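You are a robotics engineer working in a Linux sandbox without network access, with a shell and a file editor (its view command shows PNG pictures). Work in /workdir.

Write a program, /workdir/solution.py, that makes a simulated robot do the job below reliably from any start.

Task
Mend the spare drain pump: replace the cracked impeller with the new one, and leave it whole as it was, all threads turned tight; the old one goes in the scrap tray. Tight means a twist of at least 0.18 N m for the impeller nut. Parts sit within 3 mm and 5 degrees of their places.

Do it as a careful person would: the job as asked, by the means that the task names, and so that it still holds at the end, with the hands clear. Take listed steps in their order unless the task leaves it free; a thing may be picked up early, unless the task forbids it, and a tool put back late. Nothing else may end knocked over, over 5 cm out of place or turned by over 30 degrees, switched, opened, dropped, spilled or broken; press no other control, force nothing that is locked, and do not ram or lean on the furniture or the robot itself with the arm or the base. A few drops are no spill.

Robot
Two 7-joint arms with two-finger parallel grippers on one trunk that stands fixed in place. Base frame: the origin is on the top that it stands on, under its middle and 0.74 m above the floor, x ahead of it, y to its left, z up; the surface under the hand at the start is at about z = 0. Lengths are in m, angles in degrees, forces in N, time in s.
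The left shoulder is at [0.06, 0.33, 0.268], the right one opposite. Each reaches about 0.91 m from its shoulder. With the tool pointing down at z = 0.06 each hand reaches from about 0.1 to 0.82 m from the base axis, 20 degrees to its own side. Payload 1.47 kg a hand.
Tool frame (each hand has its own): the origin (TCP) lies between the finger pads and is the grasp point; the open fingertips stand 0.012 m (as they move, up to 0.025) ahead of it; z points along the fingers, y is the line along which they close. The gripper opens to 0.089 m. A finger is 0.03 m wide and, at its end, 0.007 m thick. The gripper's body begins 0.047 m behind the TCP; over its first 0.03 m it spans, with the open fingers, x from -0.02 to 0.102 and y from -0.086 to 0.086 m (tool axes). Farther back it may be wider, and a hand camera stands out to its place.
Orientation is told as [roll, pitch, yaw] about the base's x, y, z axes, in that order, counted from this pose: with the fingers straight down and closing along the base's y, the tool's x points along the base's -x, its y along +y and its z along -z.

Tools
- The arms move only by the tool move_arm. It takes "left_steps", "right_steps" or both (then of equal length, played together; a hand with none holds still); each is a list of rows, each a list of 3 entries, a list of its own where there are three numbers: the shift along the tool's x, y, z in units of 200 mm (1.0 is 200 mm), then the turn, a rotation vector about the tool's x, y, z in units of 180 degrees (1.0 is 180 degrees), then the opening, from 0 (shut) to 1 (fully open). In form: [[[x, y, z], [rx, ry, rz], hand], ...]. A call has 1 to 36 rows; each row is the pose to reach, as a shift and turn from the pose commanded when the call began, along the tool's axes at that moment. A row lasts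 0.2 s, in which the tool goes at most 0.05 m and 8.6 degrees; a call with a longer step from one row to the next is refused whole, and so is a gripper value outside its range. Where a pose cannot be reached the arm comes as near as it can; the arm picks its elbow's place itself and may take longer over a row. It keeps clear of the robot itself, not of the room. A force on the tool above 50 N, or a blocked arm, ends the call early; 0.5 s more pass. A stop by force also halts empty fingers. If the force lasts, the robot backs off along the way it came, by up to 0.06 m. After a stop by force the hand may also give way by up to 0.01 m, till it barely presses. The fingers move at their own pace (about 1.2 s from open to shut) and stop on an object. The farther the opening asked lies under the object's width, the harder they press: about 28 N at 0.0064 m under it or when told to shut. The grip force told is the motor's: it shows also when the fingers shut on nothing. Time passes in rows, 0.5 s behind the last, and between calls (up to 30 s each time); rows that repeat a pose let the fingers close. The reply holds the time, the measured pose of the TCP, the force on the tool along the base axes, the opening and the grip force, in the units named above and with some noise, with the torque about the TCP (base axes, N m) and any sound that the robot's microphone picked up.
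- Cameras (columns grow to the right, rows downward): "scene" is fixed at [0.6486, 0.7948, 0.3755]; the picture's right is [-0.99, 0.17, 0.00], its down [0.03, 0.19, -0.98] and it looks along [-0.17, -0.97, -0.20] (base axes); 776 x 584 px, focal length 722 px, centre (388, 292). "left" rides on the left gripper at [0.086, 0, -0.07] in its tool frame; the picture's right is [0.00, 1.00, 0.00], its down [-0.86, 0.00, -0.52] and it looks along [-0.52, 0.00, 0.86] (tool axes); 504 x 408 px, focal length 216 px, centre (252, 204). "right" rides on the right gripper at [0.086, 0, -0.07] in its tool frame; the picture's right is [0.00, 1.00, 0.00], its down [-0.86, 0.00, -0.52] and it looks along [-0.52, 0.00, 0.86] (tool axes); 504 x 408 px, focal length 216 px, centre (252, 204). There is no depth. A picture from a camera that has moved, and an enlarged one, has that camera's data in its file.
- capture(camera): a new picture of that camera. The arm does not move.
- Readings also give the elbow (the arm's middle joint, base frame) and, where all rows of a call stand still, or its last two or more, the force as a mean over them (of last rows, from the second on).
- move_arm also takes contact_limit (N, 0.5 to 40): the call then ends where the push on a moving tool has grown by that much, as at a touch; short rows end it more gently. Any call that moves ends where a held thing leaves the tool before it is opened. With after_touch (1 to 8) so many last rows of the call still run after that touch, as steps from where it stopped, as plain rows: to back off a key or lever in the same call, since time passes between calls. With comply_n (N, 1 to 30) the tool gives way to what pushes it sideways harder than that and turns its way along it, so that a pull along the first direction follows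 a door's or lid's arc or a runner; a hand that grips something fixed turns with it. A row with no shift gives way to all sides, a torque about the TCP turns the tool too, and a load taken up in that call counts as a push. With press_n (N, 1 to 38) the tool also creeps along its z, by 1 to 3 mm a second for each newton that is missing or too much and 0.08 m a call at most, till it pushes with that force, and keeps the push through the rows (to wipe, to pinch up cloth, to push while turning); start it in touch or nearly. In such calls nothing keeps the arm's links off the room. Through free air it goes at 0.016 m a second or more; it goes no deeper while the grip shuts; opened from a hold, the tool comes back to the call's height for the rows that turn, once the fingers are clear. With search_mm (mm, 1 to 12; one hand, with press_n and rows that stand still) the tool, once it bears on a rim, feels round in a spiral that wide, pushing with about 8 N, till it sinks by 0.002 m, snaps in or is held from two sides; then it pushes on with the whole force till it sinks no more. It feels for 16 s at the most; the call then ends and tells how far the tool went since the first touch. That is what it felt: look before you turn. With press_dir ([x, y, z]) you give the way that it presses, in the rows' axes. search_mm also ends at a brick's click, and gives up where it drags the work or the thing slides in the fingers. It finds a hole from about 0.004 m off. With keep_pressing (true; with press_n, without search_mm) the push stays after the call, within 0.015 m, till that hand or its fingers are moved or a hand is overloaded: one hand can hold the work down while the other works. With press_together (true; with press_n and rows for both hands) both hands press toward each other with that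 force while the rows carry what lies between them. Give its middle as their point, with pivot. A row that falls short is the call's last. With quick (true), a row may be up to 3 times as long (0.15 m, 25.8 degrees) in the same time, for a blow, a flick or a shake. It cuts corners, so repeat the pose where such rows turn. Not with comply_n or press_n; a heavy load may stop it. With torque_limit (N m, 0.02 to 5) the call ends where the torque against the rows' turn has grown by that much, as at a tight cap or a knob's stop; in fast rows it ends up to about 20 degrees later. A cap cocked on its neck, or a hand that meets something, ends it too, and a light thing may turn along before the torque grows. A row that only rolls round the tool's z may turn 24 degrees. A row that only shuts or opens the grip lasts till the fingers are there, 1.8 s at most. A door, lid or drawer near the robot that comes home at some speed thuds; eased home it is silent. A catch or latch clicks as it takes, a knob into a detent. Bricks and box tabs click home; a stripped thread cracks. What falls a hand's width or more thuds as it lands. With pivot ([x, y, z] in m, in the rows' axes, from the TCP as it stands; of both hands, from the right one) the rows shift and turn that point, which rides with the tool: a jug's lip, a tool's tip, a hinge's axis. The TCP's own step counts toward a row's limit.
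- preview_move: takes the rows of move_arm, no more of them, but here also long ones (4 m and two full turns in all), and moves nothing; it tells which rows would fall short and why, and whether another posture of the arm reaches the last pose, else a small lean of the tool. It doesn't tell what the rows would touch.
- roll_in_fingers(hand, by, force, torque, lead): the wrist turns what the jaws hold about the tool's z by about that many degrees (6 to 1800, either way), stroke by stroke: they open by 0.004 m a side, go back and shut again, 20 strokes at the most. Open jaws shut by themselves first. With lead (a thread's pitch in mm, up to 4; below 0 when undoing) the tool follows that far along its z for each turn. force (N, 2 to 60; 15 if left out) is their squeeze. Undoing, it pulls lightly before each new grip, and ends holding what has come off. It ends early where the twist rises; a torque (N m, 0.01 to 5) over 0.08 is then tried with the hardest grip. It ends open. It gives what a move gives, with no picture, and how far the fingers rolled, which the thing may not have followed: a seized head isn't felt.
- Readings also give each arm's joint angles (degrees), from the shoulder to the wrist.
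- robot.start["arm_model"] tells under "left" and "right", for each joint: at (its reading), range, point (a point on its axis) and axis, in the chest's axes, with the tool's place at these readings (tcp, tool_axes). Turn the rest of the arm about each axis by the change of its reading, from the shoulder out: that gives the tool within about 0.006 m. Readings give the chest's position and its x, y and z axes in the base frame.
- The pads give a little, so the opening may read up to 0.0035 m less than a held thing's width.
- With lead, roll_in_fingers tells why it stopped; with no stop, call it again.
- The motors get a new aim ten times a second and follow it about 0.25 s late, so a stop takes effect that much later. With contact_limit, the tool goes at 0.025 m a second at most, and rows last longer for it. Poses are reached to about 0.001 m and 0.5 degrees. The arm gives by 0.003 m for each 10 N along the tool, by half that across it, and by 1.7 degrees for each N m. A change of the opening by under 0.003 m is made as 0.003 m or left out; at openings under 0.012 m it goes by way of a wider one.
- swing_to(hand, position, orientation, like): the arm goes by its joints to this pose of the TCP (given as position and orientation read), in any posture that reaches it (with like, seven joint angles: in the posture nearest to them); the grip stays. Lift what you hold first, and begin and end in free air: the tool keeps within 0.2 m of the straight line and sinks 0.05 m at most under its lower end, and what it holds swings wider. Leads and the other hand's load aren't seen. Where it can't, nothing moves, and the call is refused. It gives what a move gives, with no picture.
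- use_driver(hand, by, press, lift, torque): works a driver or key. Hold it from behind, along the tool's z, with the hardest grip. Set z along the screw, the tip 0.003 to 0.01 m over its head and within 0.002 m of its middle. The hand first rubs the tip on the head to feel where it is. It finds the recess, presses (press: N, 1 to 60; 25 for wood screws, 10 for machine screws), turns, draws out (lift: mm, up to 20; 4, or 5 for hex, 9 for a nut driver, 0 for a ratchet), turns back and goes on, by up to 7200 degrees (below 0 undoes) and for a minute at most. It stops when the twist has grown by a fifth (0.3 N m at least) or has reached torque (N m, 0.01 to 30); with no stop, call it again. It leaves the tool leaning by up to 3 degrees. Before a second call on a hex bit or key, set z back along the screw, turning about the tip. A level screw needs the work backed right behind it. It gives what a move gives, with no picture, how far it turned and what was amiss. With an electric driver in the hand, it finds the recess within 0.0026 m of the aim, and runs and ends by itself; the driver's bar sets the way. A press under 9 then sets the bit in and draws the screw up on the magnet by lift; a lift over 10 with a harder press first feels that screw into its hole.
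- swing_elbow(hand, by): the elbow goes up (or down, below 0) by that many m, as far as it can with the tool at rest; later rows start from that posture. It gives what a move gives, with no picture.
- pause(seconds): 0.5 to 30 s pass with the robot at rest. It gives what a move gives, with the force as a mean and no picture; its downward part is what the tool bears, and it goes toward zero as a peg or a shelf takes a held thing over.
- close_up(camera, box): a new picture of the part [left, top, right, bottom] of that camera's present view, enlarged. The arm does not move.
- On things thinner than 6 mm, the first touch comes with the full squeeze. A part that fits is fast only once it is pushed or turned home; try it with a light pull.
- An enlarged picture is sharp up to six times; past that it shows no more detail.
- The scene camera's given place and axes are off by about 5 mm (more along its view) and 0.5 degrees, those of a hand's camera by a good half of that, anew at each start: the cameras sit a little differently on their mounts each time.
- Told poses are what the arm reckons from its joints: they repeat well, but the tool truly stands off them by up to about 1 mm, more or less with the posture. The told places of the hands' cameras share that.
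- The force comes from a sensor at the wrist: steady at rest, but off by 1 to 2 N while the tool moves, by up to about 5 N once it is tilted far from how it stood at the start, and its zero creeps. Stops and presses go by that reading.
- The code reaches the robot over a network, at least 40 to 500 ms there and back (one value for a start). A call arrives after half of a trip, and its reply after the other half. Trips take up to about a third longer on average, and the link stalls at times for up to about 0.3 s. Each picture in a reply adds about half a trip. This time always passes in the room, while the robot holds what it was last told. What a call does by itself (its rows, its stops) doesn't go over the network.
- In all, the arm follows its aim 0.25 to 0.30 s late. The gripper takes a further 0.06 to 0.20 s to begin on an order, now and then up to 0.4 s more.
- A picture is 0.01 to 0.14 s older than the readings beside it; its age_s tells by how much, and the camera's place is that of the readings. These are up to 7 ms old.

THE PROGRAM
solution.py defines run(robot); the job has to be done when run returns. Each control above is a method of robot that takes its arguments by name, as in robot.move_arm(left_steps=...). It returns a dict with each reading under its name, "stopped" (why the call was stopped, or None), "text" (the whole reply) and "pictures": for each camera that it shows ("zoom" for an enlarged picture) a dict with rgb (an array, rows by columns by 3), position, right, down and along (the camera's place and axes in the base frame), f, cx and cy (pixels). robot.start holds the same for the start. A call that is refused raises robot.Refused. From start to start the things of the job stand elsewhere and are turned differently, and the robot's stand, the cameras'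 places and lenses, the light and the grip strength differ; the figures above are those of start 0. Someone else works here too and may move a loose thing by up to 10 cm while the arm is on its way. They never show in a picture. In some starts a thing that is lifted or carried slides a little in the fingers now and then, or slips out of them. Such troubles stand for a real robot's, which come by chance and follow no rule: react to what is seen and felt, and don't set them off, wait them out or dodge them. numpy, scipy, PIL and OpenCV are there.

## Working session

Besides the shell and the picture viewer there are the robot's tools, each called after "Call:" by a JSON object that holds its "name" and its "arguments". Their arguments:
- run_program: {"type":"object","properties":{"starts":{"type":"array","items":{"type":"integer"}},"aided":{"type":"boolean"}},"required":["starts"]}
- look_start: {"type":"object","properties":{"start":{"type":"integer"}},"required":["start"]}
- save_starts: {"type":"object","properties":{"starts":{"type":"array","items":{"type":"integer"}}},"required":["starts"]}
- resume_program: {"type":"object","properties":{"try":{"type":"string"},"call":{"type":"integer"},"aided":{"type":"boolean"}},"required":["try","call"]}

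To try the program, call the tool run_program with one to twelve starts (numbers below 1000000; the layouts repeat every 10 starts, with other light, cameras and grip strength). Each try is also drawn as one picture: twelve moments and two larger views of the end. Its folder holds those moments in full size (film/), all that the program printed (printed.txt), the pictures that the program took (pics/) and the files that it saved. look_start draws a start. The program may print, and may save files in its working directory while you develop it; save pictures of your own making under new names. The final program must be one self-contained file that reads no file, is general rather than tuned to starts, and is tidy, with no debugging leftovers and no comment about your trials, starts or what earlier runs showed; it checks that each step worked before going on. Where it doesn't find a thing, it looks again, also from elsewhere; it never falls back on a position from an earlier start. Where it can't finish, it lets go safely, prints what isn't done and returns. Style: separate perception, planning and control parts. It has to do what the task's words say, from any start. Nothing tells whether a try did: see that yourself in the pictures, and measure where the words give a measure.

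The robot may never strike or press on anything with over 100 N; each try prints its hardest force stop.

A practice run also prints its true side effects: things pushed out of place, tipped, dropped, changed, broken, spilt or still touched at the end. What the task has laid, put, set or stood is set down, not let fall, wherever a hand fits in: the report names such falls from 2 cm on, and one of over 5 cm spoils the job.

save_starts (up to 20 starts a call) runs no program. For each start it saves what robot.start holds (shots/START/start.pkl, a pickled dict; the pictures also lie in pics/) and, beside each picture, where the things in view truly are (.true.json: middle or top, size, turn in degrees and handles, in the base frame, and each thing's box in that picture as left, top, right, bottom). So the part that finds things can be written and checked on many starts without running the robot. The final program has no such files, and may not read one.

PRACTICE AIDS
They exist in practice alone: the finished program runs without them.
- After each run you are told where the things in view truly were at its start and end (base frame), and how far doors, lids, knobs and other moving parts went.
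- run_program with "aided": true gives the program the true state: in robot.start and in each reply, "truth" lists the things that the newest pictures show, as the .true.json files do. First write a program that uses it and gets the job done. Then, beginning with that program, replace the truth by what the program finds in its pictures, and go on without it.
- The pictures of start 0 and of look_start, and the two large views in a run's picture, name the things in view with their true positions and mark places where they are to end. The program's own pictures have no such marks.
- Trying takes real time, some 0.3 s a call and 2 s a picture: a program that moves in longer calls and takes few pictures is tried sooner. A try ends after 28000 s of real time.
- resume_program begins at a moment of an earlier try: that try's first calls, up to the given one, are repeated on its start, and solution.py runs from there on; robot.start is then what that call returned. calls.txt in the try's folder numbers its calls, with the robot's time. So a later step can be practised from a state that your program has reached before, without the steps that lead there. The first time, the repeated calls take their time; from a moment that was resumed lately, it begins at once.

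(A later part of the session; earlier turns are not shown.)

```bash
cd /workdir; sed -n 850,1180p solution.py
```

```text
# ======================================================================================
# Planning: obstacles, grasps, places to put things and the ways between them
# ======================================================================================

SHOULDERS = {"left": np.array([0.06, 0.33]), "right": np.array([0.06, -0.33])}
SHOULDER_HEIGHT = 0.268
HANDEDNESS = {"left": 1.0, "right": -1.0}
OTHER = {"left": "right", "right": "left"}
REACH = (0.26, 0.66)
WRIST_REACH = 0.66
HOVER = 0.06
BESIDE_HUB = 0.029     # this far from the pump's axis the fingers miss both the impeller's hub and the casing
CEILING = 0.40
PARKED = np.array([0.42, 0.55, 0.42, 65.0, 0.0])      # of the left arm: elbow out, shoulder turned from the work
PARKED_JOINTS = [85.0, -61.0, -51.0, 88.0, -56.0, 124.0, -100.0]
MEETING = np.array([0.36, 0.14, 0.39, 280.0, 0.0])    # where the left hand offers a part to the right, and its yaw there
MEETING_JOINTS = [92.0, -25.0, -64.0, 136.0, 78.0, 69.0, -34.0]
LINE_OF_SIGHT = np.array([[0.086 * share, 0.0, 0.07 - 0.14 * share, 0.012] for share in np.linspace(0.2, 0.9, 8)])


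def for_side(pose, side):
    """A pose of the left hand, or its mirror image for the right."""
    return pose * [1, HANDEDNESS[side], 1, HANDEDNESS[side], 1]


def box(place, size, shift=(0.0, 0.0, 0.0)):
    """A convex solid is a list of planes (outward normal, offset)."""
    axes = turn("z", place[3])
    middle = place[:3] + axes @ shift + UP * size[2] / 2
    return np.array([[*(sign * normal), sign * normal @ middle + length / 2]
                     for normal, length in zip(axes.T, size) for sign in (1, -1)])


def column(centre, radius, low, high):
    sides = [[*heading(a), 0.0, heading(a) @ centre[:2] + radius] for a in range(0, 360, 30)]
    return np.array(sides + [[0, 0, 1, high], [0, 0, -1, -low]])


def easel(place):
    depth, _, height = LEAFLET_SIZE
    front = np.append(heading(place[3]), 0.0)
    normal = (front * height + UP * depth * 0.8) / np.hypot(height, depth * 0.8)
    return np.vstack([box(place, LEAFLET_SIZE), [*normal, normal @ (place[:3] + front * depth / 2)]])


def hand_spheres(opening):
    """The hand as spheres (x, y, z, radius) in the tool frame; the first four are the fingertips."""
    tip, half = tip_reach(opening), opening / 2
    spheres = [(x, s * (half + 0.004), tip - 0.006, 0.006) for x in (-0.008, 0.008) for s in (-1, 1)]
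    for s in (-1, 1):
        spheres += [(0, s * (half + 0.006), tip - 0.022, 0.014), (0, s * (half + 0.010), tip - 0.046, 0.018),
                    (0, s * (0.035 + opening / 3), -0.066, 0.022), (0, s * 0.025, -0.090, 0.040),
                    (0, s * 0.020, -0.130, 0.042)]
    spheres += [(0, 0, -0.180, 0.046), (0, 0, -0.240, 0.050), (0.086, 0, -0.075, 0.027), (0.060, 0, -0.110, 0.025)]
    return np.array(spheres)


def jaw_spheres(opening):
    """The room that the fingertips sweep as they close."""
    return corners((-0.008, 0.008), np.linspace(-0.5, 0.5, 9) * (opening + 0.008), (tip_reach(opening) - 0.006,), (0.006,))


def load_spheres(hold):
    part = hold.part
    axes = tool_axes([0, 0, 0, 0, hold.lean])
    radius = min(0.015, part.height / 2)
    ring = [(*((part.radius - radius) * heading(a)), radius) for a in range(0, 360, 30)] + [(0, 0, radius)]
    return np.column_stack([hold.offset + np.array(ring) @ axes, np.full(len(ring), radius)])


def between(poses, step=0.02, angle=10.0):
    """The poses, with others filled in between them."""
    filled = [poses[0]]
    for a, b in zip(poses, poses[1:]):
        count = int(np.ceil(max(np.linalg.norm(b[:3] - a[:3]) / step, np.abs(b[3:] - a[3:]).max() / angle, 1)))
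        filled += [a + (b - a) * k / count for k in range(1, count + 1)]
    return filled


class Planner:
    def __init__(self, bench, side):
        self.bench = bench
        self.side = side
        self.shoulder = SHOULDERS[side]
        self.other_shoulder = SHOULDERS[OTHER[side]]

    def solids(self, without=None, with_pump=True):
        bench, origin, other = self.bench, np.zeros(4), self.other_shoulder
        solids = [column(origin, 0.052, 0, 0.10), box(origin, (0.165, 0.07, 0.045), (-0.005, 0, 0.075)),
                  column([-0.015, 0], 0.03, 0, 0.3), column([-0.055, 0], 0.045, 0.3, 0.8),
                  column(self.shoulder, 0.075, 0, 0.7), column(other, 0.066, 0, 0.34),
                  box(np.array([*other, 0.2, 0.0]), (0.26, 0.11, 0.14))]
        if with_pump:
            solids += [box(bench.pump, BOARD_SIZE), box(bench.pump, (0.09, 0.17, 0.09)),
                       box(bench.pump, (0.04, 0.05, 0.035), (-0.07, 0.07, 0)),
                       column(bench.pump, 0.072, 0, CASING_TOP), column(bench.pump, 0.01, 0, 0.16),
                       column(bench.outlet(), 0.02, 0.09, OUTLET[2])]
        if bench.tray is not None:
            depth, length, height = TRAY_SIZE
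            for s in (-0.5, 0.5):
                solids += [box(bench.tray, (0.006, length, height), (s * (depth - 0.006), 0, 0)),
                           box(bench.tray, (depth, 0.006, height), (0, s * (length - 0.006), 0))]
        if bench.leaflet is not None:
            solids.append(easel(bench.leaflet))
        for part, place in bench.places.items():
            if part != without and (with_pump or not bench.in_pump(place)):
                tiers = [(part.radius, part.height)] if part.fallen else [(part.radius, part.boss), (part.width / 2, part.height)]
                for radius, height in tiers:
                    top, slant = place[:3] + height * stance(place)[:, 2], radius * np.sin(np.radians(tilt_of(place)))
                    solids.append(column(top, radius, place[2] - slant, top[2] + slant))
        return solids

    def gaps(self, poses, spheres, solids):
        """For each pose, the least distance from the spheres and the wrist to the solids, the top, or the end of the reach."""
        poses = np.asarray(poses)
        axes = Rotation.from_euler("z", poses[:, 3:4], degrees=True).as_matrix() @ FINGERS_DOWN \
            @ Rotation.from_euler("y", poses[:, 4:5], degrees=True).as_matrix()
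        points = poses[:, None, :3] + np.einsum("pij,sj->psi", axes, spheres[:, :3])
        wrist = poses[:, :3] - 0.247 * axes[:, :, 2]
        inward = ([*self.shoulder, 0.0] - wrist) * [1, 1, 0]
        inward -= axes[:, :, 2] * (inward * axes[:, :, 2]).sum(axis=1, keepdims=True)
        wrist += 0.076 * inward / np.linalg.norm(inward, axis=1, keepdims=True)
        points = np.concatenate([points, wrist[:, None]], axis=1)
        radii = np.append(spheres[:, 3], 0.05)
        distances = np.min([(points @ planes[:, :3].T - planes[:, 3]).max(axis=2) for planes in solids], axis=0)
        distances = np.where(radii >= 0.02, np.minimum(distances, points[..., 2]), distances)
        stretch = np.linalg.norm(wrist - [*self.shoulder, SHOULDER_HEIGHT], axis=1)
        return np.minimum((distances - radii).min(axis=1), WRIST_REACH - stretch)

    def is_in_range(self, point):
        return np.linalg.norm(point[:2] - self.shoulder) < REACH[1] + 0.08

    def easy_yaw(self, point):
        """The hand's yaw over a point at which the last joint is in the middle of its range."""
        return bearing(point[:2] - self.shoulder) + 180.0 * HANDEDNESS[self.side]

    def eased(self, pose, period=360.0):
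        """The like pose whose yaw is easiest on the wrist."""
        easy = self.easy_yaw(pose)
        return moved(pose, yaw=easy + wrap(pose[3] - easy, period) - pose[3])

    def routes(self, start, goal, opening, hold=None):
        """A few clear ways to a goal: the shortest, then such as first step aside to where there is more room overhead."""
        spheres = np.vstack([hand_spheres(opening), load_spheres(hold)]) if hold else hand_spheres(opening)
        gaps = partial(self.gaps, spheres=spheres, solids=self.solids(hold.part if hold else None))
        rise = [moved(start, z=z) for z in np.arange(0, 0.1, 0.01)]
        start = rise[int(np.argmax(gaps(rise) > 0.006))]
        yield from islice(self.arches(start, goal, gaps), 3)
        least = min(gaps([start])[0] - 0.002, 0.008)
        asides = [moved(start, *length * heading(angle), yaw=yaw) for length, angle, yaw in product((0.04, 0.1), range(0, 360, 45), (0, 30, -30))]
        asides = [aside for aside in asides if gaps(between([start, aside], 0.01)).min() > least]
        for aside in sorted(asides, key=lambda pose: -gaps(between([pose, moved(pose, z=0.25)])).min())[:3]:
            yield from ([start, aside, *way] for way in islice(self.arches(aside, goal, gaps), 1))

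    @staticmethod
    def arches(start, goal, gaps):
        """Ways up, across and down that are clear of things, the shortest first."""
        wanted = float(np.clip(gaps([start, goal]).min() - 0.002, 0.004, 0.025))
        across = heading(bearing(goal - start) + 90)
        floor = max(start[2], goal[2])
        options = product(np.arange(floor, max(floor, CEILING) + 0.001, 0.03), (0, 0.06, -0.06, 0.13, -0.13), (0.5, 0, 1))
        tight = []
        for height, bend, turned in sorted(options, key=lambda o: 2 * o[0] + 1.5 * abs(o[1]) + 0.1 * abs(o[2] - 0.5)):
            middle = np.array([*(start[:2] + goal[:2]) / 2 + bend * across, height, *start[3:] + turned * (goal - start)[3:]])
            way = [moved(start, z=height - start[2]), middle, moved(goal, z=height - goal[2]), goal]
            gap = gaps(between([start] + way)).min()
            if gap >= wanted:
                yield way
            elif gap > min(wanted - 0.01, 0.004):
                tight.append((gap, way))
        yield from (way for _, way in sorted(tight, key=lambda found: -found[0]))

    @staticmethod
    def grasp(part, place, yaw, lean=0.0, shift=0.0):
        """The pose that takes a part, shifted across the fingers. Leant against it, they hold it nearer their tips' lower corner."""
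        pose = np.array([*place[:3], yaw, lean])
        axes, normal = tool_axes(pose), stance(place)[:, 2]
        against = lean_against(place, axes)
        shift += np.sign(against) * np.interp(abs(against), [4, 12, 28, 50], [0, 0.006, 0.007, 0.012]) * (0.4 if part.fallen is NUT else 1)
        depth = part.boss + (0.0135 * np.sign(against) - shift) * np.sin(np.radians(against))
        across = axes[:, 1] - normal * (axes[:, 1] @ normal)
        pose[:3] += depth * normal + part.aside * across + shift * axes[:, 0] - tip_reach(part.width) * axes[:, 2]
        return pose

    def awkwardness(self, part, place, pose):
        """How ill a grasp suits the part, and what is to be done with it."""
        axes, hold = tool_axes(pose), Hold.of(part, place, pose)
        tipped = hold.tipped()
        cost = (2 * hold.lean ** 2 + tipped.lean ** 2) / 1500 - 5 if tipped else abs(hold.lean) / 6 + 3 * (abs(hold.lean) > 3)
        cost += 15 * abs(axes[:, 1] @ stance(place)[:, 2])
        if part is PLATE:
            cost += max(abs(wrap(hold.yaw + 180)) - 60, 0) / 50
        if part is LYING_NUT:
            cost += abs(wrap(hold.yaw, 90)) / 10
        if self.bench.in_pump(place):
            cost += 100 * abs(axes[:2, 1] @ (place[:2] - self.bench.pump[:2]))
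            if part.upright is NUT and not self.bench.on_stud(place):
                tips = pose[:3] + tip_reach(part.width) * axes[:, 2]
                cost += 800 * abs(np.linalg.norm(tips[:2] - self.bench.pump[:2]) - BESIDE_HUB)
        return cost

    def grasps(self, part, place):
        """Grasps that are clear of other things, the likeliest first."""
        in_pump = self.bench.in_pump(place)
        hand, jaws, solids = hand_spheres(part.opening)[4:], jaw_spheres(part.opening), self.solids(part, not in_pump)
        easy = self.easy_yaw(place)
        leans = (0, 12, -12) if in_pump else (0, 12, -12, 20, -18, 28, -28, 38, 48)
        shifts = (0, 0.007, -0.007) if part.upright is NUT and not self.bench.on_stud(place) else (0,)
        found = []
        for lean, offset, shift in product(leans, range(-180, 181, 20), shifts):
            yaw = easy + offset + wrap(place[3] - easy, 20.0) * (part is LYING_NUT)
            pose = self.grasp(part, place, yaw, lean - lean_against(place, tool_axes([0, 0, 0, yaw, 0])) * (tilt_of(place) > 4), shift)
            hover = backed(pose, HOVER)
            way = between([pose, hover, moved(hover, z=0.12)], 0.03)
            gap = min(self.gaps(way, hand, solids).min(), self.gaps(way[:3], jaws, solids).min() + 0.006)
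            if gap > 0.003:
                unseen = self.gaps([hover], LINE_OF_SIGHT, solids)[0] < 0
                cost = self.awkwardness(part, place, pose) + abs(offset) / 150 + 200 * abs(shift) + 3 * unseen
                found.append((cost - 100 * min(gap, 0.025) + 600 * max(0.008 - gap, 0), pose))
        return [pose for _, pose in sorted(found, key=lambda item: item[0])]

    def landings(self, hold, points, offsets):
        """For each turn off the easy yaw and each point: the pose that stands a held part there, and how clear the way down is."""
        poses = np.array([hold.pose_at(point, self.easy_yaw(point) + offset) for offset in offsets for point in points])
        solids, shapes = self.solids(hold.part), (hand_spheres(hold.part.opening), load_spheres(hold))
        gaps = np.min([self.gaps(poses + [0, 0, z, 0, 0], spheres, solids) for spheres in shapes for z in (0, 0.06, 0.12, 0.18)], axis=0)
        return poses.reshape(len(offsets), -1, 5), gaps.reshape(len(offsets), -1)

    def spots(self, hold, start):
        """Poses that stand a held part on the bare top, the likeliest first: near, clear, and where it can be taken squarely again."""
        part, room, offsets = hold.part, self.bench.room, np.array([0, 60, -60, 120, -120])
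        distance = np.linalg.norm(room[:, :2] - self.shoulder, axis=1)
        room = room[(room[:, 2] > part.radius + 0.012) & (distance > REACH[0]) & (distance < REACH[1])]
        if not len(room):
            return []
        points = room * [1, 1, 0]
        poses, gaps = self.landings(hold, points, offsets)
        gaps = np.minimum(gaps, room[:, 2] - part.radius + 0.01)
        square = Hold.of(part.upright, np.zeros(4), self.grasp(part.upright, np.zeros(4), 0.0))
        cramped = self.landings(square, points, offsets)[1].max(axis=0) < 0.01
        to_start, to_pump, to_helper = (np.linalg.norm(room[:, :2] - xy[:2], axis=1) for xy in (start, self.bench.pump, self.other_shoulder))
        costs = 0.7 * to_start + 0.3 * to_pump + 2 * np.maximum(0.4 - to_helper, 0) + 2 * cramped \
            + np.abs(offsets)[:, None] / 3000 - 12 * np.minimum(gaps, 0.04)
        chosen = []
        for pose in poses[gaps > 0.012][np.argsort(costs[gaps > 0.012])]:
            if len(chosen) < 12 and all(np.linalg.norm(pose[:2] - other[:2]) > 0.04 for other in chosen):
                chosen.append(pose)
        return chosen

    def tray_spots(self, hold):
        """Poses that stand a held part in the middle of the scrap tray, the likeliest first."""
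        middle = self.bench.tray[:3] + UP * TRAY_FLOOR
        offsets = np.arange(-150, 151, 30)
        poses = np.array([hold.pose_at(middle, self.easy_yaw(middle) + offset) for offset in offsets])
        gaps = np.min([self.gaps(poses + [0, 0, z, 0, 0], hand_spheres(hold.part.opening), self.solids(hold.part))
                       for z in (0, 0.06, 0.12, 0.18)], axis=0)
        order = np.argsort(np.abs(offsets) / 150 - 100 * np.minimum(gaps, 0.04))
        return [poses[k] for k in order if gaps[k] > 0.004]

    def lookouts(self, point):
        """High poses to look from: round a point, then all over the bench."""
        points = [(point[:2], 0.30), (self.bench.pump[:2], 0.38)] + [(np.array([0.34, y]), 0.40) for y in (0.2, -0.15)]
        spheres, solids = hand_spheres(FULL_OPENING), self.solids()
        poses = [np.array([*xy, z, self.easy_yaw(xy) + offset, 0.0]) for xy, z in points for offset in (0, 120, -120)]
        return [pose for pose in poses if self.gaps([pose], spheres, solids)[0] > 0.02]


# ======================================================================================
# Control: one arm
# ======================================================================================

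ROW_LIMIT = 36
FAST, SLOW, CREEP = 0.045, 0.004, 0.0015     # m to a row
GIVE = np.array([0.00015, 0.00015, 0.0003])  # m that the arm gives for each N


class Arm:
    """Moves an arm through poses in the base frame and keeps its latest readings."""

    def __init__(self, robot, side):
        self.robot = robot
        self.side = side
        self.reading = robot.start
        self.heard = ""
        self.tare()
        self.opening = self.width
        self.aim = self.frame()
        self.pose = np.zeros(5)
        self.pose = self.measured() * [1, 1, 1, 1, 0]

    def note(self, reading):
        self.reading = {**self.reading, **reading}
        self.heard += "".join(line for line in reading["text"].splitlines() if line.startswith("heard"))
        return reading

    def read(self, name):
        return np.array(self.reading[f"{self.side}_{name}"])

    @property
    def width(self):
        return float(self.read("opening"))

    @property
    def force(self):
        return self.read("wrist_force") - self.zero[:3]

    @property
    def twist(self):
        return float(self.read("ft_torque")[2] - self.zero[5])

    def tare(self):
        """Take what the wrist feels now, in free air, as no load."""
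        self.zero = np.append(self.read("wrist_force"), self.read("ft_torque"))

    def holds(self, part):
        return part.is_held_at(self.width) and "left the tool" not in (self.reading["stopped"] or "")

    def frame(self):
        """The tool's position and axes, as read."""
        axes = Rotation.from_euler("xyz", self.read("orientation"), degrees=True).as_matrix() @ FINGERS_DOWN
        return self.read("position"), axes

    def measured(self):
        position, axes = self.frame()
        yaw = self.pose[3] + wrap(bearing(axes[:, 1]) - 90 - self.pose[3])
        level = tool_axes([0, 0, 0, yaw, 0])
        return np.array([*position, yaw, np.degrees(np.arctan2(axes[:, 2] @ level[:, 0], axes[:, 2] @ level[:, 2]))])

    def steps(self, stops, step=FAST, angle=None):
        """(pose, opening) for each row. A stop is a pose, or an opening; till the first pose the hand stays as it is."""
```

```bash
cd /workdir; sed -n 1180,1520p solution.py
```

```text
        """(pose, opening) for each row. A stop is a pose, or an opening; till the first pose the hand stays as it is."""
        pose, opening, steps, moving = self.pose, self.opening, [], False
        for stop in stops:
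            if np.isscalar(stop):
                opening = stop
                steps.append((pose if moving else None, opening))
                continue
            change = stop - pose
            if moving and not change.any():
                continue
            rolls = np.abs(change[:3]).max() < 1e-9 and pose[4] == stop[4] == 0
            count = int(np.ceil(max(np.linalg.norm(change[:3]) / step,
                                    np.hypot(*change[3:]) / (angle or (23.5 if rolls else 7.5)), 1)))
            steps += [(pose + change * k / count, opening) for k in range(0 if rolls and not moving else 1, count + 1)]
            pose, moving = stop, True
        return steps

    def rows(self, steps):
        """The rows of one call: shifts and turns from the pose that the arm now aims at."""
        position, axes = self.aim
        rows, last = [], np.zeros(3)
        for pose, opening in steps:
            shift = vector = np.zeros(3)
            if pose is not None:
                shift = axes.T @ (pose[:3] - position) / 0.2
                vector = Rotation.from_matrix(axes.T @ tool_axes(pose)).as_rotvec() / np.pi
                if np.linalg.norm(vector - last) > 1:
                    vector = vector - 2 * vector / np.linalg.norm(vector)
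            last = vector
            rows.append([shift.tolist(), vector.tolist(), float(np.clip(opening / FULL_OPENING, 0, 1))])
        return rows

    def calls(self, steps):
        """The steps in lots that fit one call and turn the hand by less than a whole turn."""
        lot, start = [], self.pose
        for pose, opening in steps:
            if len(lot) == ROW_LIMIT or (pose is not None and abs(pose[3] - start[3]) > 270):
                yield lot
                lot, start = [(self.pose, self.opening)], self.pose
            lot.append((pose, opening))
        yield lot

    def take_in(self, reading, steps, pressed):
        """Note the reply to a call, and where the arm aims after it; true if all of its rows were done."""
        stopped = self.note(reading)["stopped"] or "out of reach" * ("out of reach" in reading["text"])
        position, axes = self.frame()
        has_moved = steps[-1][0] is not None
        steps = [(self.pose if pose is None else pose, opening) for pose, opening in steps]
        yaw = self.measured()[3]
        self.pose, self.opening = steps[-1] if not stopped else min(
            steps[::-1], key=lambda step: np.linalg.norm(step[0][:3] - position) + 1e-4 * abs(wrap(step[0][3] - yaw)))
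        if "row's line" in stopped:
            self.pose = moved(self.pose, z=position[2] - self.pose[2])
        elif stopped or pressed:
            self.aim = position - self.force * GIVE * (not stopped), axes
            off = self.measured() - self.pose
            self.pose = self.pose + np.where(np.abs(off) > [0.001, 0.001, 0.0, 0.5, 1.0], off, 0.0)
            return not stopped
        aim = (self.pose[:3], tool_axes(self.pose)) if has_moved else self.aim
        share = 0.4 if not stopped and np.linalg.norm(self.force) < 2.5 and abs(self.twist) < 0.06 else 0.0
        off = Rotation.from_matrix(axes @ aim[1].T).as_rotvec()
        self.aim = aim[0] + share * (position - aim[0]), Rotation.from_rotvec(share * off).as_matrix() @ aim[1]
        return not stopped

    def go(self, *stops, step=FAST, angle=None, **options):
        """Go through the stops; false if something ended the move early."""
        for steps in self.calls(self.steps(stops, step, angle)):
            reading = self.robot.move_arm(**{f"{self.side}_steps": self.rows(steps)}, **options)
            if not self.take_in(reading, steps, "press_n" in options):
                return False
        return True

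    def feel(self):
        self.note(self.robot.pause(seconds=0.5))

    def relax(self):
        """Stop pushing on whatever the hand bears on."""
        for _ in range(3):
            if np.linalg.norm(self.force) > 4.0:
                self.go(np.append(self.measured()[:3], self.pose[3:]), step=SLOW)

    def can_reach(self, poses):
        steps = [(pose, self.opening) for pose in between([self.pose, *poses], 0.2, 90.0)[1:]]
        try:
            return "every row is in reach" in self.robot.preview_move(**{f"{self.side}_steps": self.rows(steps)})["text"]
        except self.robot.Refused:
            return False

    def swing(self, pose, joints, roll=0.0):
        """Go to a pose by the joints, in the posture nearest to the given one."""
        orientation = Rotation.from_matrix(tool_axes(pose, roll) @ FINGERS_DOWN).as_euler("xyz", degrees=True)
        self.reading = self.robot.swing_to(hand=self.side, position=pose[:3].tolist(),
                                           orientation=orientation.tolist(), like=[float(q) for q in joints])
        self.aim, self.pose = self.frame(), pose
        self.pose = self.measured() * [1, 1, 1, 1, 0]

    def nudge(self, opening, ahead=0.0, roll=0.0, **options):
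        """Set the opening, then go along the fingers or roll about them; false if something ended the move early."""
        count = int(np.ceil(max(abs(ahead) / 0.01, abs(roll) / 12, 8 * ("comply_n" in options))))
        rows = [[[0.0, 0.0, share * ahead / 0.2], [0.0, 0.0, share * roll / 180], opening / FULL_OPENING]
                for share in np.linspace(0, 1, count + 1).tolist()]
        self.opening = opening
        return not self.note(self.robot.move_arm(**{f"{self.side}_steps": rows}, **options))["stopped"]

    def roll_wrist(self, angle):
        """Turn the last joint alone, so that the arm sweeps over nothing."""
        joints = self.read("joint angles") + np.append(np.zeros(6), angle)
        self.swing(moved(self.pose, yaw=angle * HANDEDNESS[self.side]), joints)

    def raise_elbow(self):
        """Bring the elbow back up if it has wandered to a side."""
        reach = self.read("position")[:2] - SHOULDERS[self.side]
        if abs(heading(bearing(reach) + 90) @ (self.read("elbow")[:2] - SHOULDERS[self.side])) > 0.08:
            self.reading = self.robot.swing_elbow(hand=self.side, by=0.3)

    def picture(self, point=None, radius=None):
        """The hand camera's whole view, or a close-up of the ball round a point."""
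        frame = None if point is None else close_up_frame(self.measured(), point, radius)
        if frame:
            return self.note(self.robot.close_up(camera=self.side, box=frame))["pictures"]["zoom"]
        return self.note(self.robot.capture(camera=self.side))["pictures"][self.side]


def close_up_frame(pose, point, radius):
    """The part of a hand camera's picture that holds the ball round a point, if that is worth enlarging."""
    seen = turn("y", 31.0) @ (tool_axes(pose).T @ (point[:3] - pose[:3]) - [0.086, 0.0, -0.07])
    if seen[2] < radius:
        return None
    size = np.array([504.0, 408.0])
    middle = size / 2 + 216.0 * np.array([seen[1], -seen[0]]) / seen[2]
    half = np.maximum(216.0 * radius / seen[2], 36.0) * size / size[1]
    if half[1] > 180:
        return None
    middle = np.clip(middle, half, size - half)
    return [int(v) for v in (*np.ceil(middle - half), *np.floor(middle + half))]


# ======================================================================================
# Control: the job
# ======================================================================================

OTHER_LOOKOUTS = np.array([[0.30, 0.26, 0.45, 0.0, 0.0], [0.42, 0.14, 0.45, 0.0, 0.0]])
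STROKE = 240.0
STUD_TOP = 0.159
THREAD_LENGTH = 0.0065
TRIES = 5


class Job:
    def __init__(self, robot):
        self.robot = robot
        self.arms = {side: Arm(robot, side) for side in SHOULDERS}
        self.bench = Bench()
        self.eyes = Eyes(self.bench)
        self.arm = self.helper = self.planner = self.hold = None
        self.lost_at = {}

    # ---- looking

    def look(self, place=None, radius=None, arm=None):
        arm = arm or self.arm
        picture = arm.picture(place, radius)
        return self.eyes.view(picture, arm.side, arm.frame(), arm.width)

    def look_at(self, part, place):
        return self.look(place[:3] + UP * part.height / 2, 1.15 * part.radius + 0.016)

    def look_round(self, arm):
        views = [self.look(arm=arm)]
        angle = -np.copysign(90.0, arm.read("joint angles")[6])
        for _ in range(3):
            try:
                arm.roll_wrist(angle)
            except self.robot.Refused:
                break
            views.append(self.look(arm=arm))
        return views

    def survey(self):
        """Find the things, from other places too if need be; choose the arm nearer to the pump and park the other."""
        views = []
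        for lookout in (None, *OTHER_LOOKOUTS):
            for side, arm in self.arms.items():
                if lookout is not None:
                    arm.go(for_side(lookout, side))
                views += self.look_round(arm)
            if self.eyes.survey(views):
                break
        else:
            raise Trouble("the pump, the tray or the new impeller is nowhere to be seen")
        self.bench.places.update({part: self.bench.seat(part) for part in (STRAINER, PLATE, NUT, OLD_IMPELLER)})
        side = min(SHOULDERS, key=lambda side: np.linalg.norm(SHOULDERS[side] - self.bench.pump[:2]))
        self.arm, self.helper, self.planner = self.arms[side], self.arms[OTHER[side]], Planner(self.bench, side)
        self.park_helper()

    def park_helper(self):
        self.helper.swing(for_side(PARKED, self.helper.side), PARKED_JOINTS)

    def sight_pump(self, part):
        """Look at the uppermost part from all sides: that gives the pump's axis and the camera's true place."""
        place, views = self.bench.seat(part), []
        easy = self.planner.easy_yaw(place)
        for offset, height in ((135, 0.11), (45, 0.07), (-45, 0.11), (-135, 0.07)):
            self.travel([self.planner.grasp(part, place, easy + offset * HANDEDNESS[self.arm.side])], height, FULL_OPENING)
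            views.append(self.look(place[:3] + UP * 0.02, 0.095))
        self.eyes.sight_pump(part, views)

    def measure(self, ways, guess):
        """(the way in which a part stands near a guess, its place), or (None, None) if it doesn't show there."""
        return best_of([self.eyes.measure(ways, self.look_at(ways[0], guess), guess)], LIKELY) or (None, None)

    def forget(self, part):
        """Take a part's place as unknown; gives where it was last thought to be."""
        self.lost_at[part] = self.bench.places.pop(self.bench.way_of(part), self.lost_at.get(part))
        return self.lost_at[part]

    def search(self, part):
        """Look for a part: from where the hand is, from above its last place, then all over the bench."""
        last, votes = self.forget(part), []
        for count, pose in enumerate([None, *self.planner.lookouts(last)]):
            if pose is not None:
                try:
                    self.travel([pose], 0.0, FULL_OPENING)
                except Trouble:
                    continue
            for point in list(filter(self.planner.is_in_range, self.eyes.suspects(part, self.look())))[:3]:
                guess = np.append(point[:3], last[3])
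                votes.append(self.eyes.measure(part.ways, self.look_at(part, guess), guess))
                found = best_of(votes, max(CERTAIN - 0.03 * count, LIKELY))
                if found:
                    self.bench.places.update([found])
                    return
        raise Trouble(f"the {part.name} is nowhere to be seen")

    def find(self, part):
        """The way in which a part stands, and where."""
        if self.bench.way_of(part) is None:
            self.search(part)
        way = self.bench.way_of(part)
        return way, self.bench.places[way]

    # ---- handling

    def travel(self, poses, above=HOVER, opening=None):
        """Go by a clear way to just above the first of the poses that the arm can get to; gives that pose."""
        for pose in poses[:12]:
            ways = self.planner.routes(self.arm.pose, backed(pose, above), opening or self.arm.width, self.hold)
            way = next((way for way in ways if self.arm.can_reach([*way, pose])), None)
            if way:
                break
        else:
            self.arm.raise_elbow()
            raise Trouble("no fitting pose is in reach")
        done = self.arm.go(way[0], *([opening] if opening and opening != self.arm.opening else []), *way[1:])
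        self.check_grip()
        self.arm.raise_elbow()
        if not done:
            raise Trouble("the hand did not get through")
        self.arm.tare()
        return pose

    def check_grip(self):
        if self.hold and not self.arm.holds(self.hold.part):
            part = self.hold.part.upright
            self.lost_at[part], self.hold = self.hold.place_at(self.arm.pose), None
            self.arm.go(FULL_OPENING, moved(self.arm.pose, z=0.04))
            raise Trouble(f"the {part.name} slipped from the fingers")

    def approach(self, part):
        """Hover over a part and see exactly how it lies; gives the pose that takes it."""
        for count in range(TRIES):
            way, place = self.find(part)
            try:
                pose = self.travel(self.planner.grasps(way, place), opening=FULL_OPENING)
            except Trouble:
                self.forget(part)
                raise
            seen_way, seen = self.measure(part.ways if part in self.lost_at else [part], place[:4])
            if seen is None:
                self.search(part)
                continue
            del self.bench.places[way]
            self.bench.places[seen_way] = seen
            if self.bench.is_seated(part):
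                seen = self.bench.places[part] = np.append(self.bench.seat(part)[:3], seen[3])
            elif seen_way is NUT and self.bench.on_stud(seen):
                seen = self.bench.places[part] = np.append(self.bench.pump[:2], seen[2:4])
            turned = np.abs(stance(seen) - stance(place))[:, 0 if way is LYING_NUT else 2].max()
            if seen_way is way and max(np.linalg.norm(seen[:3] - place[:3]) / 0.003, turned / 0.15) < 1 + count:
                return pose + self.planner.grasp(way, seen, *pose[3:]) - self.planner.grasp(way, place, *pose[3:])
        raise Trouble(f"the {part.name} can't be made out")

    def grip(self, part, place, pose):
        """Close the fingers on a part; false if they miss it."""
        clear = self.arm.go(backed(pose, 0.04), part.opening, backed(pose, 0.024))
        if clear and not self.arm.go(pose, step=SLOW, contact_limit=5):
            clear = np.linalg.norm(self.arm.pose[:3] - pose[:3]) < 0.0045
            pose = backed(self.arm.pose, 0.003)
            self.arm.go(pose)
        if clear and self.arm.go(0.0) and self.arm.holds(part):
            self.hold = Hold.of(part, place, pose)
        else:
            self.arm.go(part.opening, backed(self.arm.pose, HOVER))
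        return self.hold is not None

    def lift(self, height=0.04):
        if self.arm.go(moved(self.arm.pose, z=0.016), step=SLOW):
            self.arm.go(backed(self.arm.pose, height - 0.016))
        self.check_grip()

    def seen_hold(self):
        """How the part sits in the fingers by now; None if that doesn't show."""
        if self.hold.part.fallen or abs(self.hold.lean) > 40:
            return None
        hold = self.eyes.in_hand(self.hold, self.look_at(self.hold.part, self.hold.place_at(self.arm.pose)))
        if hold is None:
            self.arm.feel()
            self.check_grip()
        return hold

    def inspect(self):
        """Take the hold to be as it shows; false if it doesn't show."""
        hold = self.seen_hold()
        self.hold = hold or self.hold
        return hold is not None

    def lower(self, goal, step=SLOW, beyond=0.004):
        """Go down to a pose and a little beyond, till something is felt; gives the height that is left."""
        self.arm.go(moved(goal, z=-beyond), step=step, contact_limit=4)
        self.check_grip()
        return self.arm.pose[2] - goal[2]

    def release(self, place):
        self.arm.relax()
        part, self.hold = self.hold.part, None
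        self.bench.places[part] = place
        self.arm.go(part.opening, backed(self.arm.pose, HOVER))

    def set_down(self, poses):
        """Stand the held part down by the first of the poses that is in reach and where it comes to rest."""
        for slack in (0.007, 0.007, 0.012, 0.02):
```

```bash
cd /workdir; sed -n 1520,1857p solution.py
```

```text
        for slack in (0.007, 0.007, 0.012, 0.02):
            goal = self.travel(poses)
            place = self.hold.place_at(goal)
            if self.inspect():
                goal = self.hold.pose_at(place, goal[3])
            self.arm.go(moved(goal, z=0.018))
            if -0.007 < self.lower(goal, beyond=0.01) < slack:
                return self.release(np.append(self.hold.place_at(self.arm.pose)[:2], place[2:]))
            self.lift(HOVER)
            poses = [other for other in poses if np.linalg.norm(other[:2] - goal[:2]) > 0.02]
        raise Trouble(f"there is no place for the {self.hold.part.name}")

    def spots(self, hold):
        return self.planner.spots(hold, hold.place_at(self.arm.pose)) if hold else []

    def set_aside(self):
        """Stand the held part on the bare top; one that has fallen over is turned towards upright on the way."""
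        if self.spots(self.hold.tipped()):
            self.hold = self.hold.tipped()
        elif self.hold.part.fallen not in (None, NUT) and abs(self.hold.lean) < 15:
            self.turn_over()
        self.set_down(self.spots(self.hold))

    def pick(self, part):
        """Have a part in the hand, any way up, clear of what it stood on."""
        if self.hold:
            return
        pose = self.approach(part)
        way, place = self.find(part)
        if not self.grip(way, place, pose):
            raise Trouble(f"the fingers missed the {way.name}")
        del self.bench.places[way]
        if way is NUT and self.bench.on_stud(place):
            self.undo_nut()
        self.lift()
        self.inspect()

    def take(self, part):
        """Have a part upright in the hand; one that has fallen over is stood upright first."""
        for _ in range(TRIES):
            self.pick(part)
            if self.hold.part is part:
                return
            self.set_aside()
        raise Trouble(f"the {part.name} won't stand upright")

    def remove(self, part):
        """Have a part off the pump, upright on the bare top."""
        for _ in range(TRIES):
            if not self.hold and self.find(part)[0] is part and self.bench.places[part][2] < 0.002:
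                return
            self.pick(part)
            self.set_aside()
        raise Trouble(f"the {part.name} won't stand upright")

    def seating_poses(self, part, height):
        """Poses that hold the part over its seat, turned so that it fits."""
        if part is NUT:
            return [self.hold.pose_at(self.bench.seat(part)[:3] + UP * height, self.planner.easy_yaw(self.bench.pump) + STROKE / 2)]
        pose = self.planner.eased(self.hold.pose_for(self.bench.seat(part) + [0, 0, height, 0]), part.period)
        other = np.copysign(part.period, self.planner.easy_yaw(pose) - pose[3])
        return [pose, self.hold.pose_for(self.hold.place_at(pose) + [0, 0, 0, other])]

    def bring(self, part):
        """Have a part level in the hand, just over the pump; gives the pose that seats it."""
        height = max(STUD_TOP, 0.168 * (part is STRAINER)) + 0.008 - part.seat
        for _ in range(TRIES):
            self.take(part)
            if self.hold.is_square():
                pose = self.travel(self.seating_poses(part, height), 0.025)
                if self.inspect() and self.hold.is_square():
                    pose = min(self.seating_poses(part, height), key=lambda other: abs(other[3] - pose[3]))
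                    self.arm.go(pose)
                    return moved(pose, z=-height)
            self.set_aside()
        raise Trouble(f"the {part.name} won't sit square in the fingers")

    def feel_round(self, goal):
        """Feel for the opening under the part; gives the goal, shifted to where the part has got."""
        self.arm.go(self.arm.pose, press_n=8, search_mm=4)
        self.check_grip()
        position, axes = self.arm.frame()
        middle = position + axes @ self.hold.offset
        pose = self.hold.pose_at(middle, self.arm.measured()[3])
        self.arm.go(pose, step=CREEP, angle=1.0)
        return moved(pose, z=goal[2] - pose[2])

    def wiggle(self, goal, swing):
        """Turn the part to and fro under a light push; gives the goal, turned as the part ends."""
        place = self.hold.place_at(self.arm.pose)
        turns = [self.hold.pose_for(place + [0, 0, 0, k * swing]) for k in (0, 1, -1, 0)]
        self.arm.go(*turns, angle=1.0, press_n=6, torque_limit=0.15)
        self.check_grip()
        return moved(self.arm.pose, z=goal[2] - self.arm.pose[2])

    def goes_home(self, goal, slack=0.004):
        """Lower the held part; true if it gets to its seat, even if it has slid down in the fingers."""
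        if self.lower(goal, CREEP) < slack:
            return True
        hold = self.seen_hold()
        return hold is not None and hold.place_at(self.arm.pose)[2] < hold.part.seat + 0.0025

    def ease_in(self, goal):
        """Lower a part to its seat, turning it to and fro or feeling round where it catches; it ends facing as it was meant to."""
        yaw, swings = goal[3], [5, 0, 10, 0]
        while not self.goes_home(goal):
            if not swings:
                self.put_by(f"the {self.hold.part.name} does not go in")
            swing = swings.pop(0)
            goal = self.wiggle(goal, swing) if swing else self.feel_round(goal)
        if abs(self.arm.pose[3] - yaw) > 1.5:
            self.arm.go(self.hold.pose_at(self.hold.place_at(self.arm.pose), yaw), angle=1.0, torque_limit=0.1)

    def put_by(self, reason):
        """Give up this try: the part is stood aside, to be taken afresh."""
        self.arm.relax()
        self.lift(HOVER)
        self.set_aside()
        raise Trouble(reason)

    def leave_seated(self, part):
        """Let go of a part and see that it sits in its place."""
        seat = self.bench.seat(part)
        self.release(seat)
        for _ in range(2):
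            _, seen = self.measure([part], seat)
            if seen is not None:
                self.bench.places[part] = seen
                break
            self.arm.go(moved(self.arm.pose, z=0.02, yaw=np.copysign(70, self.planner.easy_yaw(seat) - self.arm.pose[3])))
        if not self.bench.is_seated(part):
            raise Trouble(f"the {part.name} does not sit in its place")
        self.bench.places[part] = seat

    # ---- parts that have fallen over

    def turn_over(self):
        """The helper takes the upturned part by its rim, rolls it over and gives it back."""
        fallen, part, helper = self.hold.part, self.hold.part.upright, self.helper
        meeting, roll = for_side(MEETING, self.arm.side), -90.0 * HANDEDNESS[helper.side]
        pose = self.travel([self.hold.pose_at(meeting, meeting[3])], 0.0)
        place, rim_middle = self.hold.place_at(pose), meeting[2] + part.height - part.rim / 2
        opening, stand_off = part.rim + 0.026, 0.05
        pinch = backed(np.array([*meeting[:2], rim_middle, meeting[3], 90.0]), part.radius - 0.02 + tip_reach(part.rim))
        helper.swing(backed(pinch, stand_off), MEETING_JOINTS, roll)
        if helper.nudge(opening) and helper.nudge(opening, stand_off, contact_limit=4) \
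                and helper.nudge(0.0, comply_n=4) and abs(helper.width - part.rim) < 0.004:
            above, self.lost_at[part], self.hold = moved(pose, z=0.11), place, None
            self.arm.go(fallen.opening, above)
            helper.nudge(0.0, roll=2 * roll)
            if not self.take_back(part, np.array([*meeting[:2], helper.read("position")[2] - part.rim / 2, meeting[3]])):
                self.arm.go(above)
                helper.nudge(0.0, roll=-2 * roll)
                self.grip(fallen, place, pose)
        helper.nudge(opening)
        helper.nudge(opening, -stand_off - 0.02)
        self.park_helper()
        if not self.hold:
            raise Trouble(f"the {part.name} slipped from the fingers")

    def take_back(self, part, place):
        """Take a part by its boss from the helper; false if that won't work."""
        yaw = place[3]
        for _ in range(3):
            self.arm.go(FULL_OPENING, backed(self.planner.grasp(part, place, yaw), HOVER))
            _, seen = self.measure([part], place[:4])
            place = place if seen is None else seen
            if self.grip(part, place, self.planner.grasp(part, place, yaw)):
                return True
        return False

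    # ---- the nut

    def regrip(self, pose):
        self.arm.go(NUT.width + 0.009, moved(pose, yaw=self.arm.pose[3] - pose[3]), pose, 0.0)
        self.check_grip()

    def is_nut_held_down(self, pose, turn_by=0.0):
        """Pull lightly on the nut, turning it meanwhile if need be; true if the thread holds it."""
        pulled = moved(pose, z=0.0027)
        self.arm.go(pulled, moved(pulled, yaw=turn_by))
        self.check_grip()
        return self.arm.force[2] < -2.5

    def undo_nut(self):
        pose, easy = self.arm.pose, self.planner.easy_yaw(self.bench.pump)
        for _ in range(18):
            angle = easy + STROKE / 2 - pose[3]
            if not self.is_nut_held_down(pose, angle) and self.arm.go(moved(self.arm.pose, z=0.006), step=CREEP, contact_limit=5):
                return
            pose = moved(pose, z=THREAD_PITCH * angle / 360, yaw=angle - STROKE)
            self.regrip(pose)
        self.release(self.bench.seat(NUT))
        raise Trouble("the nut does not come off")

    def start_nut(self):
        """Set the nut on the stud and turn it till the thread holds it."""
        goal = moved(self.bring(NUT), z=THREAD_LENGTH)
        for count in range(3):
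            if self.lower(goal, CREEP) > 0.002 or count:
                goal = self.feel_round(goal)
            place = self.hold.place_at(moved(self.arm.pose, z=-0.0018))
            self.arm.go(*[self.hold.pose_for(place - [0, 0, 0, angle]) for angle in np.linspace(0, STROKE, 33)], torque_limit=0.2)
            if self.is_nut_held_down(np.append(self.arm.measured()[:3], self.arm.pose[3:])):
                return
            self.arm.go(moved(goal, z=0.008, yaw=self.arm.pose[3] - goal[3]), moved(goal, z=0.008))
        self.put_by("the nut does not take the thread")

    def run_down_nut(self):
        """Turn the nut down the stud, stroke by stroke, till it is tight; gives the turns that it took."""
        start = moved(self.planner.grasp(NUT, self.bench.seat(NUT), self.planner.easy_yaw(self.bench.pump) + STROKE / 2), z=0.001)
        self.hold, turned = Hold.of(NUT, self.bench.seat(NUT), start), STROKE
        while turned < 12 * 360:
            self.regrip(start)
            free = self.arm.go(moved(start, z=-0.0016), moved(start, z=-0.0016, yaw=-STROKE), torque_limit=0.2)
            turned += max(start[3] - self.arm.pose[3], 30)
            if (not free or self.arm.twist > 0.06 or turned > 6 * 360) and self.tighten_nut():
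                return turned / 360
        self.release(self.bench.seat(NUT))
        raise Trouble("the nut does not get tight")

    def tighten_nut(self):
        """Turn on in small steps; true once the nut has taken the twist, false if it still runs free."""
        most = 0.0
        for count in range(12):
            self.arm.go(moved(self.arm.pose, yaw=-3), angle=1.5)
            most = max(most, self.arm.twist)
            if most > 1.6 * TIGHT or (count and most < 0.4 * TIGHT):
                break
        return most > 1.2 * TIGHT

    # ---- the steps

    def sight_strainer(self):
        self.sight_pump(STRAINER)

    def strainer_off(self):
        self.remove(STRAINER)

    def sight_plate(self):
        self.sight_pump(PLATE)

    def plate_off(self):
        self.remove(PLATE)

    def nut_off(self):
        self.remove(NUT)

    def is_scrapped(self):
        return self.bench.in_tray(self.find(OLD_IMPELLER)[1])

    def scrap_impeller(self):
        """If it has fallen into the tray it is taken again and laid down, unless the fingers can't get at it."""
        try:
            self.pick(OLD_IMPELLER)
        except Trouble:
            if self.is_scrapped():
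                return
            raise
        self.travel(self.planner.tray_spots(self.hold), 0.12)
        self.eyes.find_tray(self.look())
        self.set_down(self.planner.tray_spots(self.hold))
        self.search(OLD_IMPELLER)
        if not self.is_scrapped():
            raise Trouble("the cracked impeller is not in the tray")

    def fit(self, part):
        self.ease_in(self.bring(part))
        self.arm.go(self.arm.pose, 0.0, 0.0, press_n=8)
        self.leave_seated(part)

    def fit_impeller(self):
        self.fit(NEW_IMPELLER)

    def fit_nut(self):
        self.start_nut()
        turns = self.run_down_nut()
        self.leave_seated(NUT)
        if turns < 4:
            raise Trouble("the nut got tight too soon")

    def fit_plate(self):
        self.fit(PLATE)

    def fit_strainer(self):
        goal = self.bring(STRAINER)
        self.arm.heard = ""
        self.ease_in(goal)
        for push in (22, 30, 38):
            self.arm.go(self.arm.pose, *[0.0] * 5, press_n=push)
            if "snap" in self.arm.heard:
                break
        else:
            self.arm.go(moved(self.arm.pose, z=-46 * GIVE[2]), step=CREEP * 8)
        self.leave_seated(STRAINER)
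        if "snap" not in self.arm.heard:
            raise Trouble("the strainer has not snapped home")

    def withdraw(self):
        """Put down whatever is still held, and take the hand up out of the way."""
        if self.hold and not self.attempt(lambda: self.hold and self.set_down(self.spots(self.hold))):
            place = self.hold.place_at(self.arm.pose) * [1, 1, 0, 1]
            self.lower(self.hold.pose_for(place))
            self.release(place)
        if self.arm:
            self.arm.go(moved(self.arm.pose, z=max(CEILING - self.arm.pose[2], 0)), FULL_OPENING)

    def steps(self):
        return [("find the things", self.survey),
                ("find the pump's axis", self.sight_strainer),
                ("take off the strainer", self.strainer_off),
                ("find the plate's tab", self.sight_plate),
                ("take off the inlet plate", self.plate_off),
                ("take off the nut", self.nut_off),
                ("put the cracked impeller in the scrap tray", self.scrap_impeller),
                ("fit the new impeller", self.fit_impeller),
                ("tighten the nut", self.fit_nut),
                ("put back the inlet plate", self.fit_plate),
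                ("put back the strainer", self.fit_strainer)]

    def attempt(self, step):
        """Try a step till it works; false if it won't. No fault may keep the hand from letting go at the end."""
        for _ in range(2 * TRIES):
            try:
                step()
                return True
            except Exception as trouble:
                print(f"Trouble: {trouble}.")
        return False


def run(robot):
    job = Job(robot)
    steps = job.steps()
    while steps and job.attempt(steps[0][1]):
        steps.pop(0)
    job.attempt(job.withdraw)
    print("Not done: " + "; ".join(name for name, _ in steps) + "." if steps else "The pump is mended.")
```

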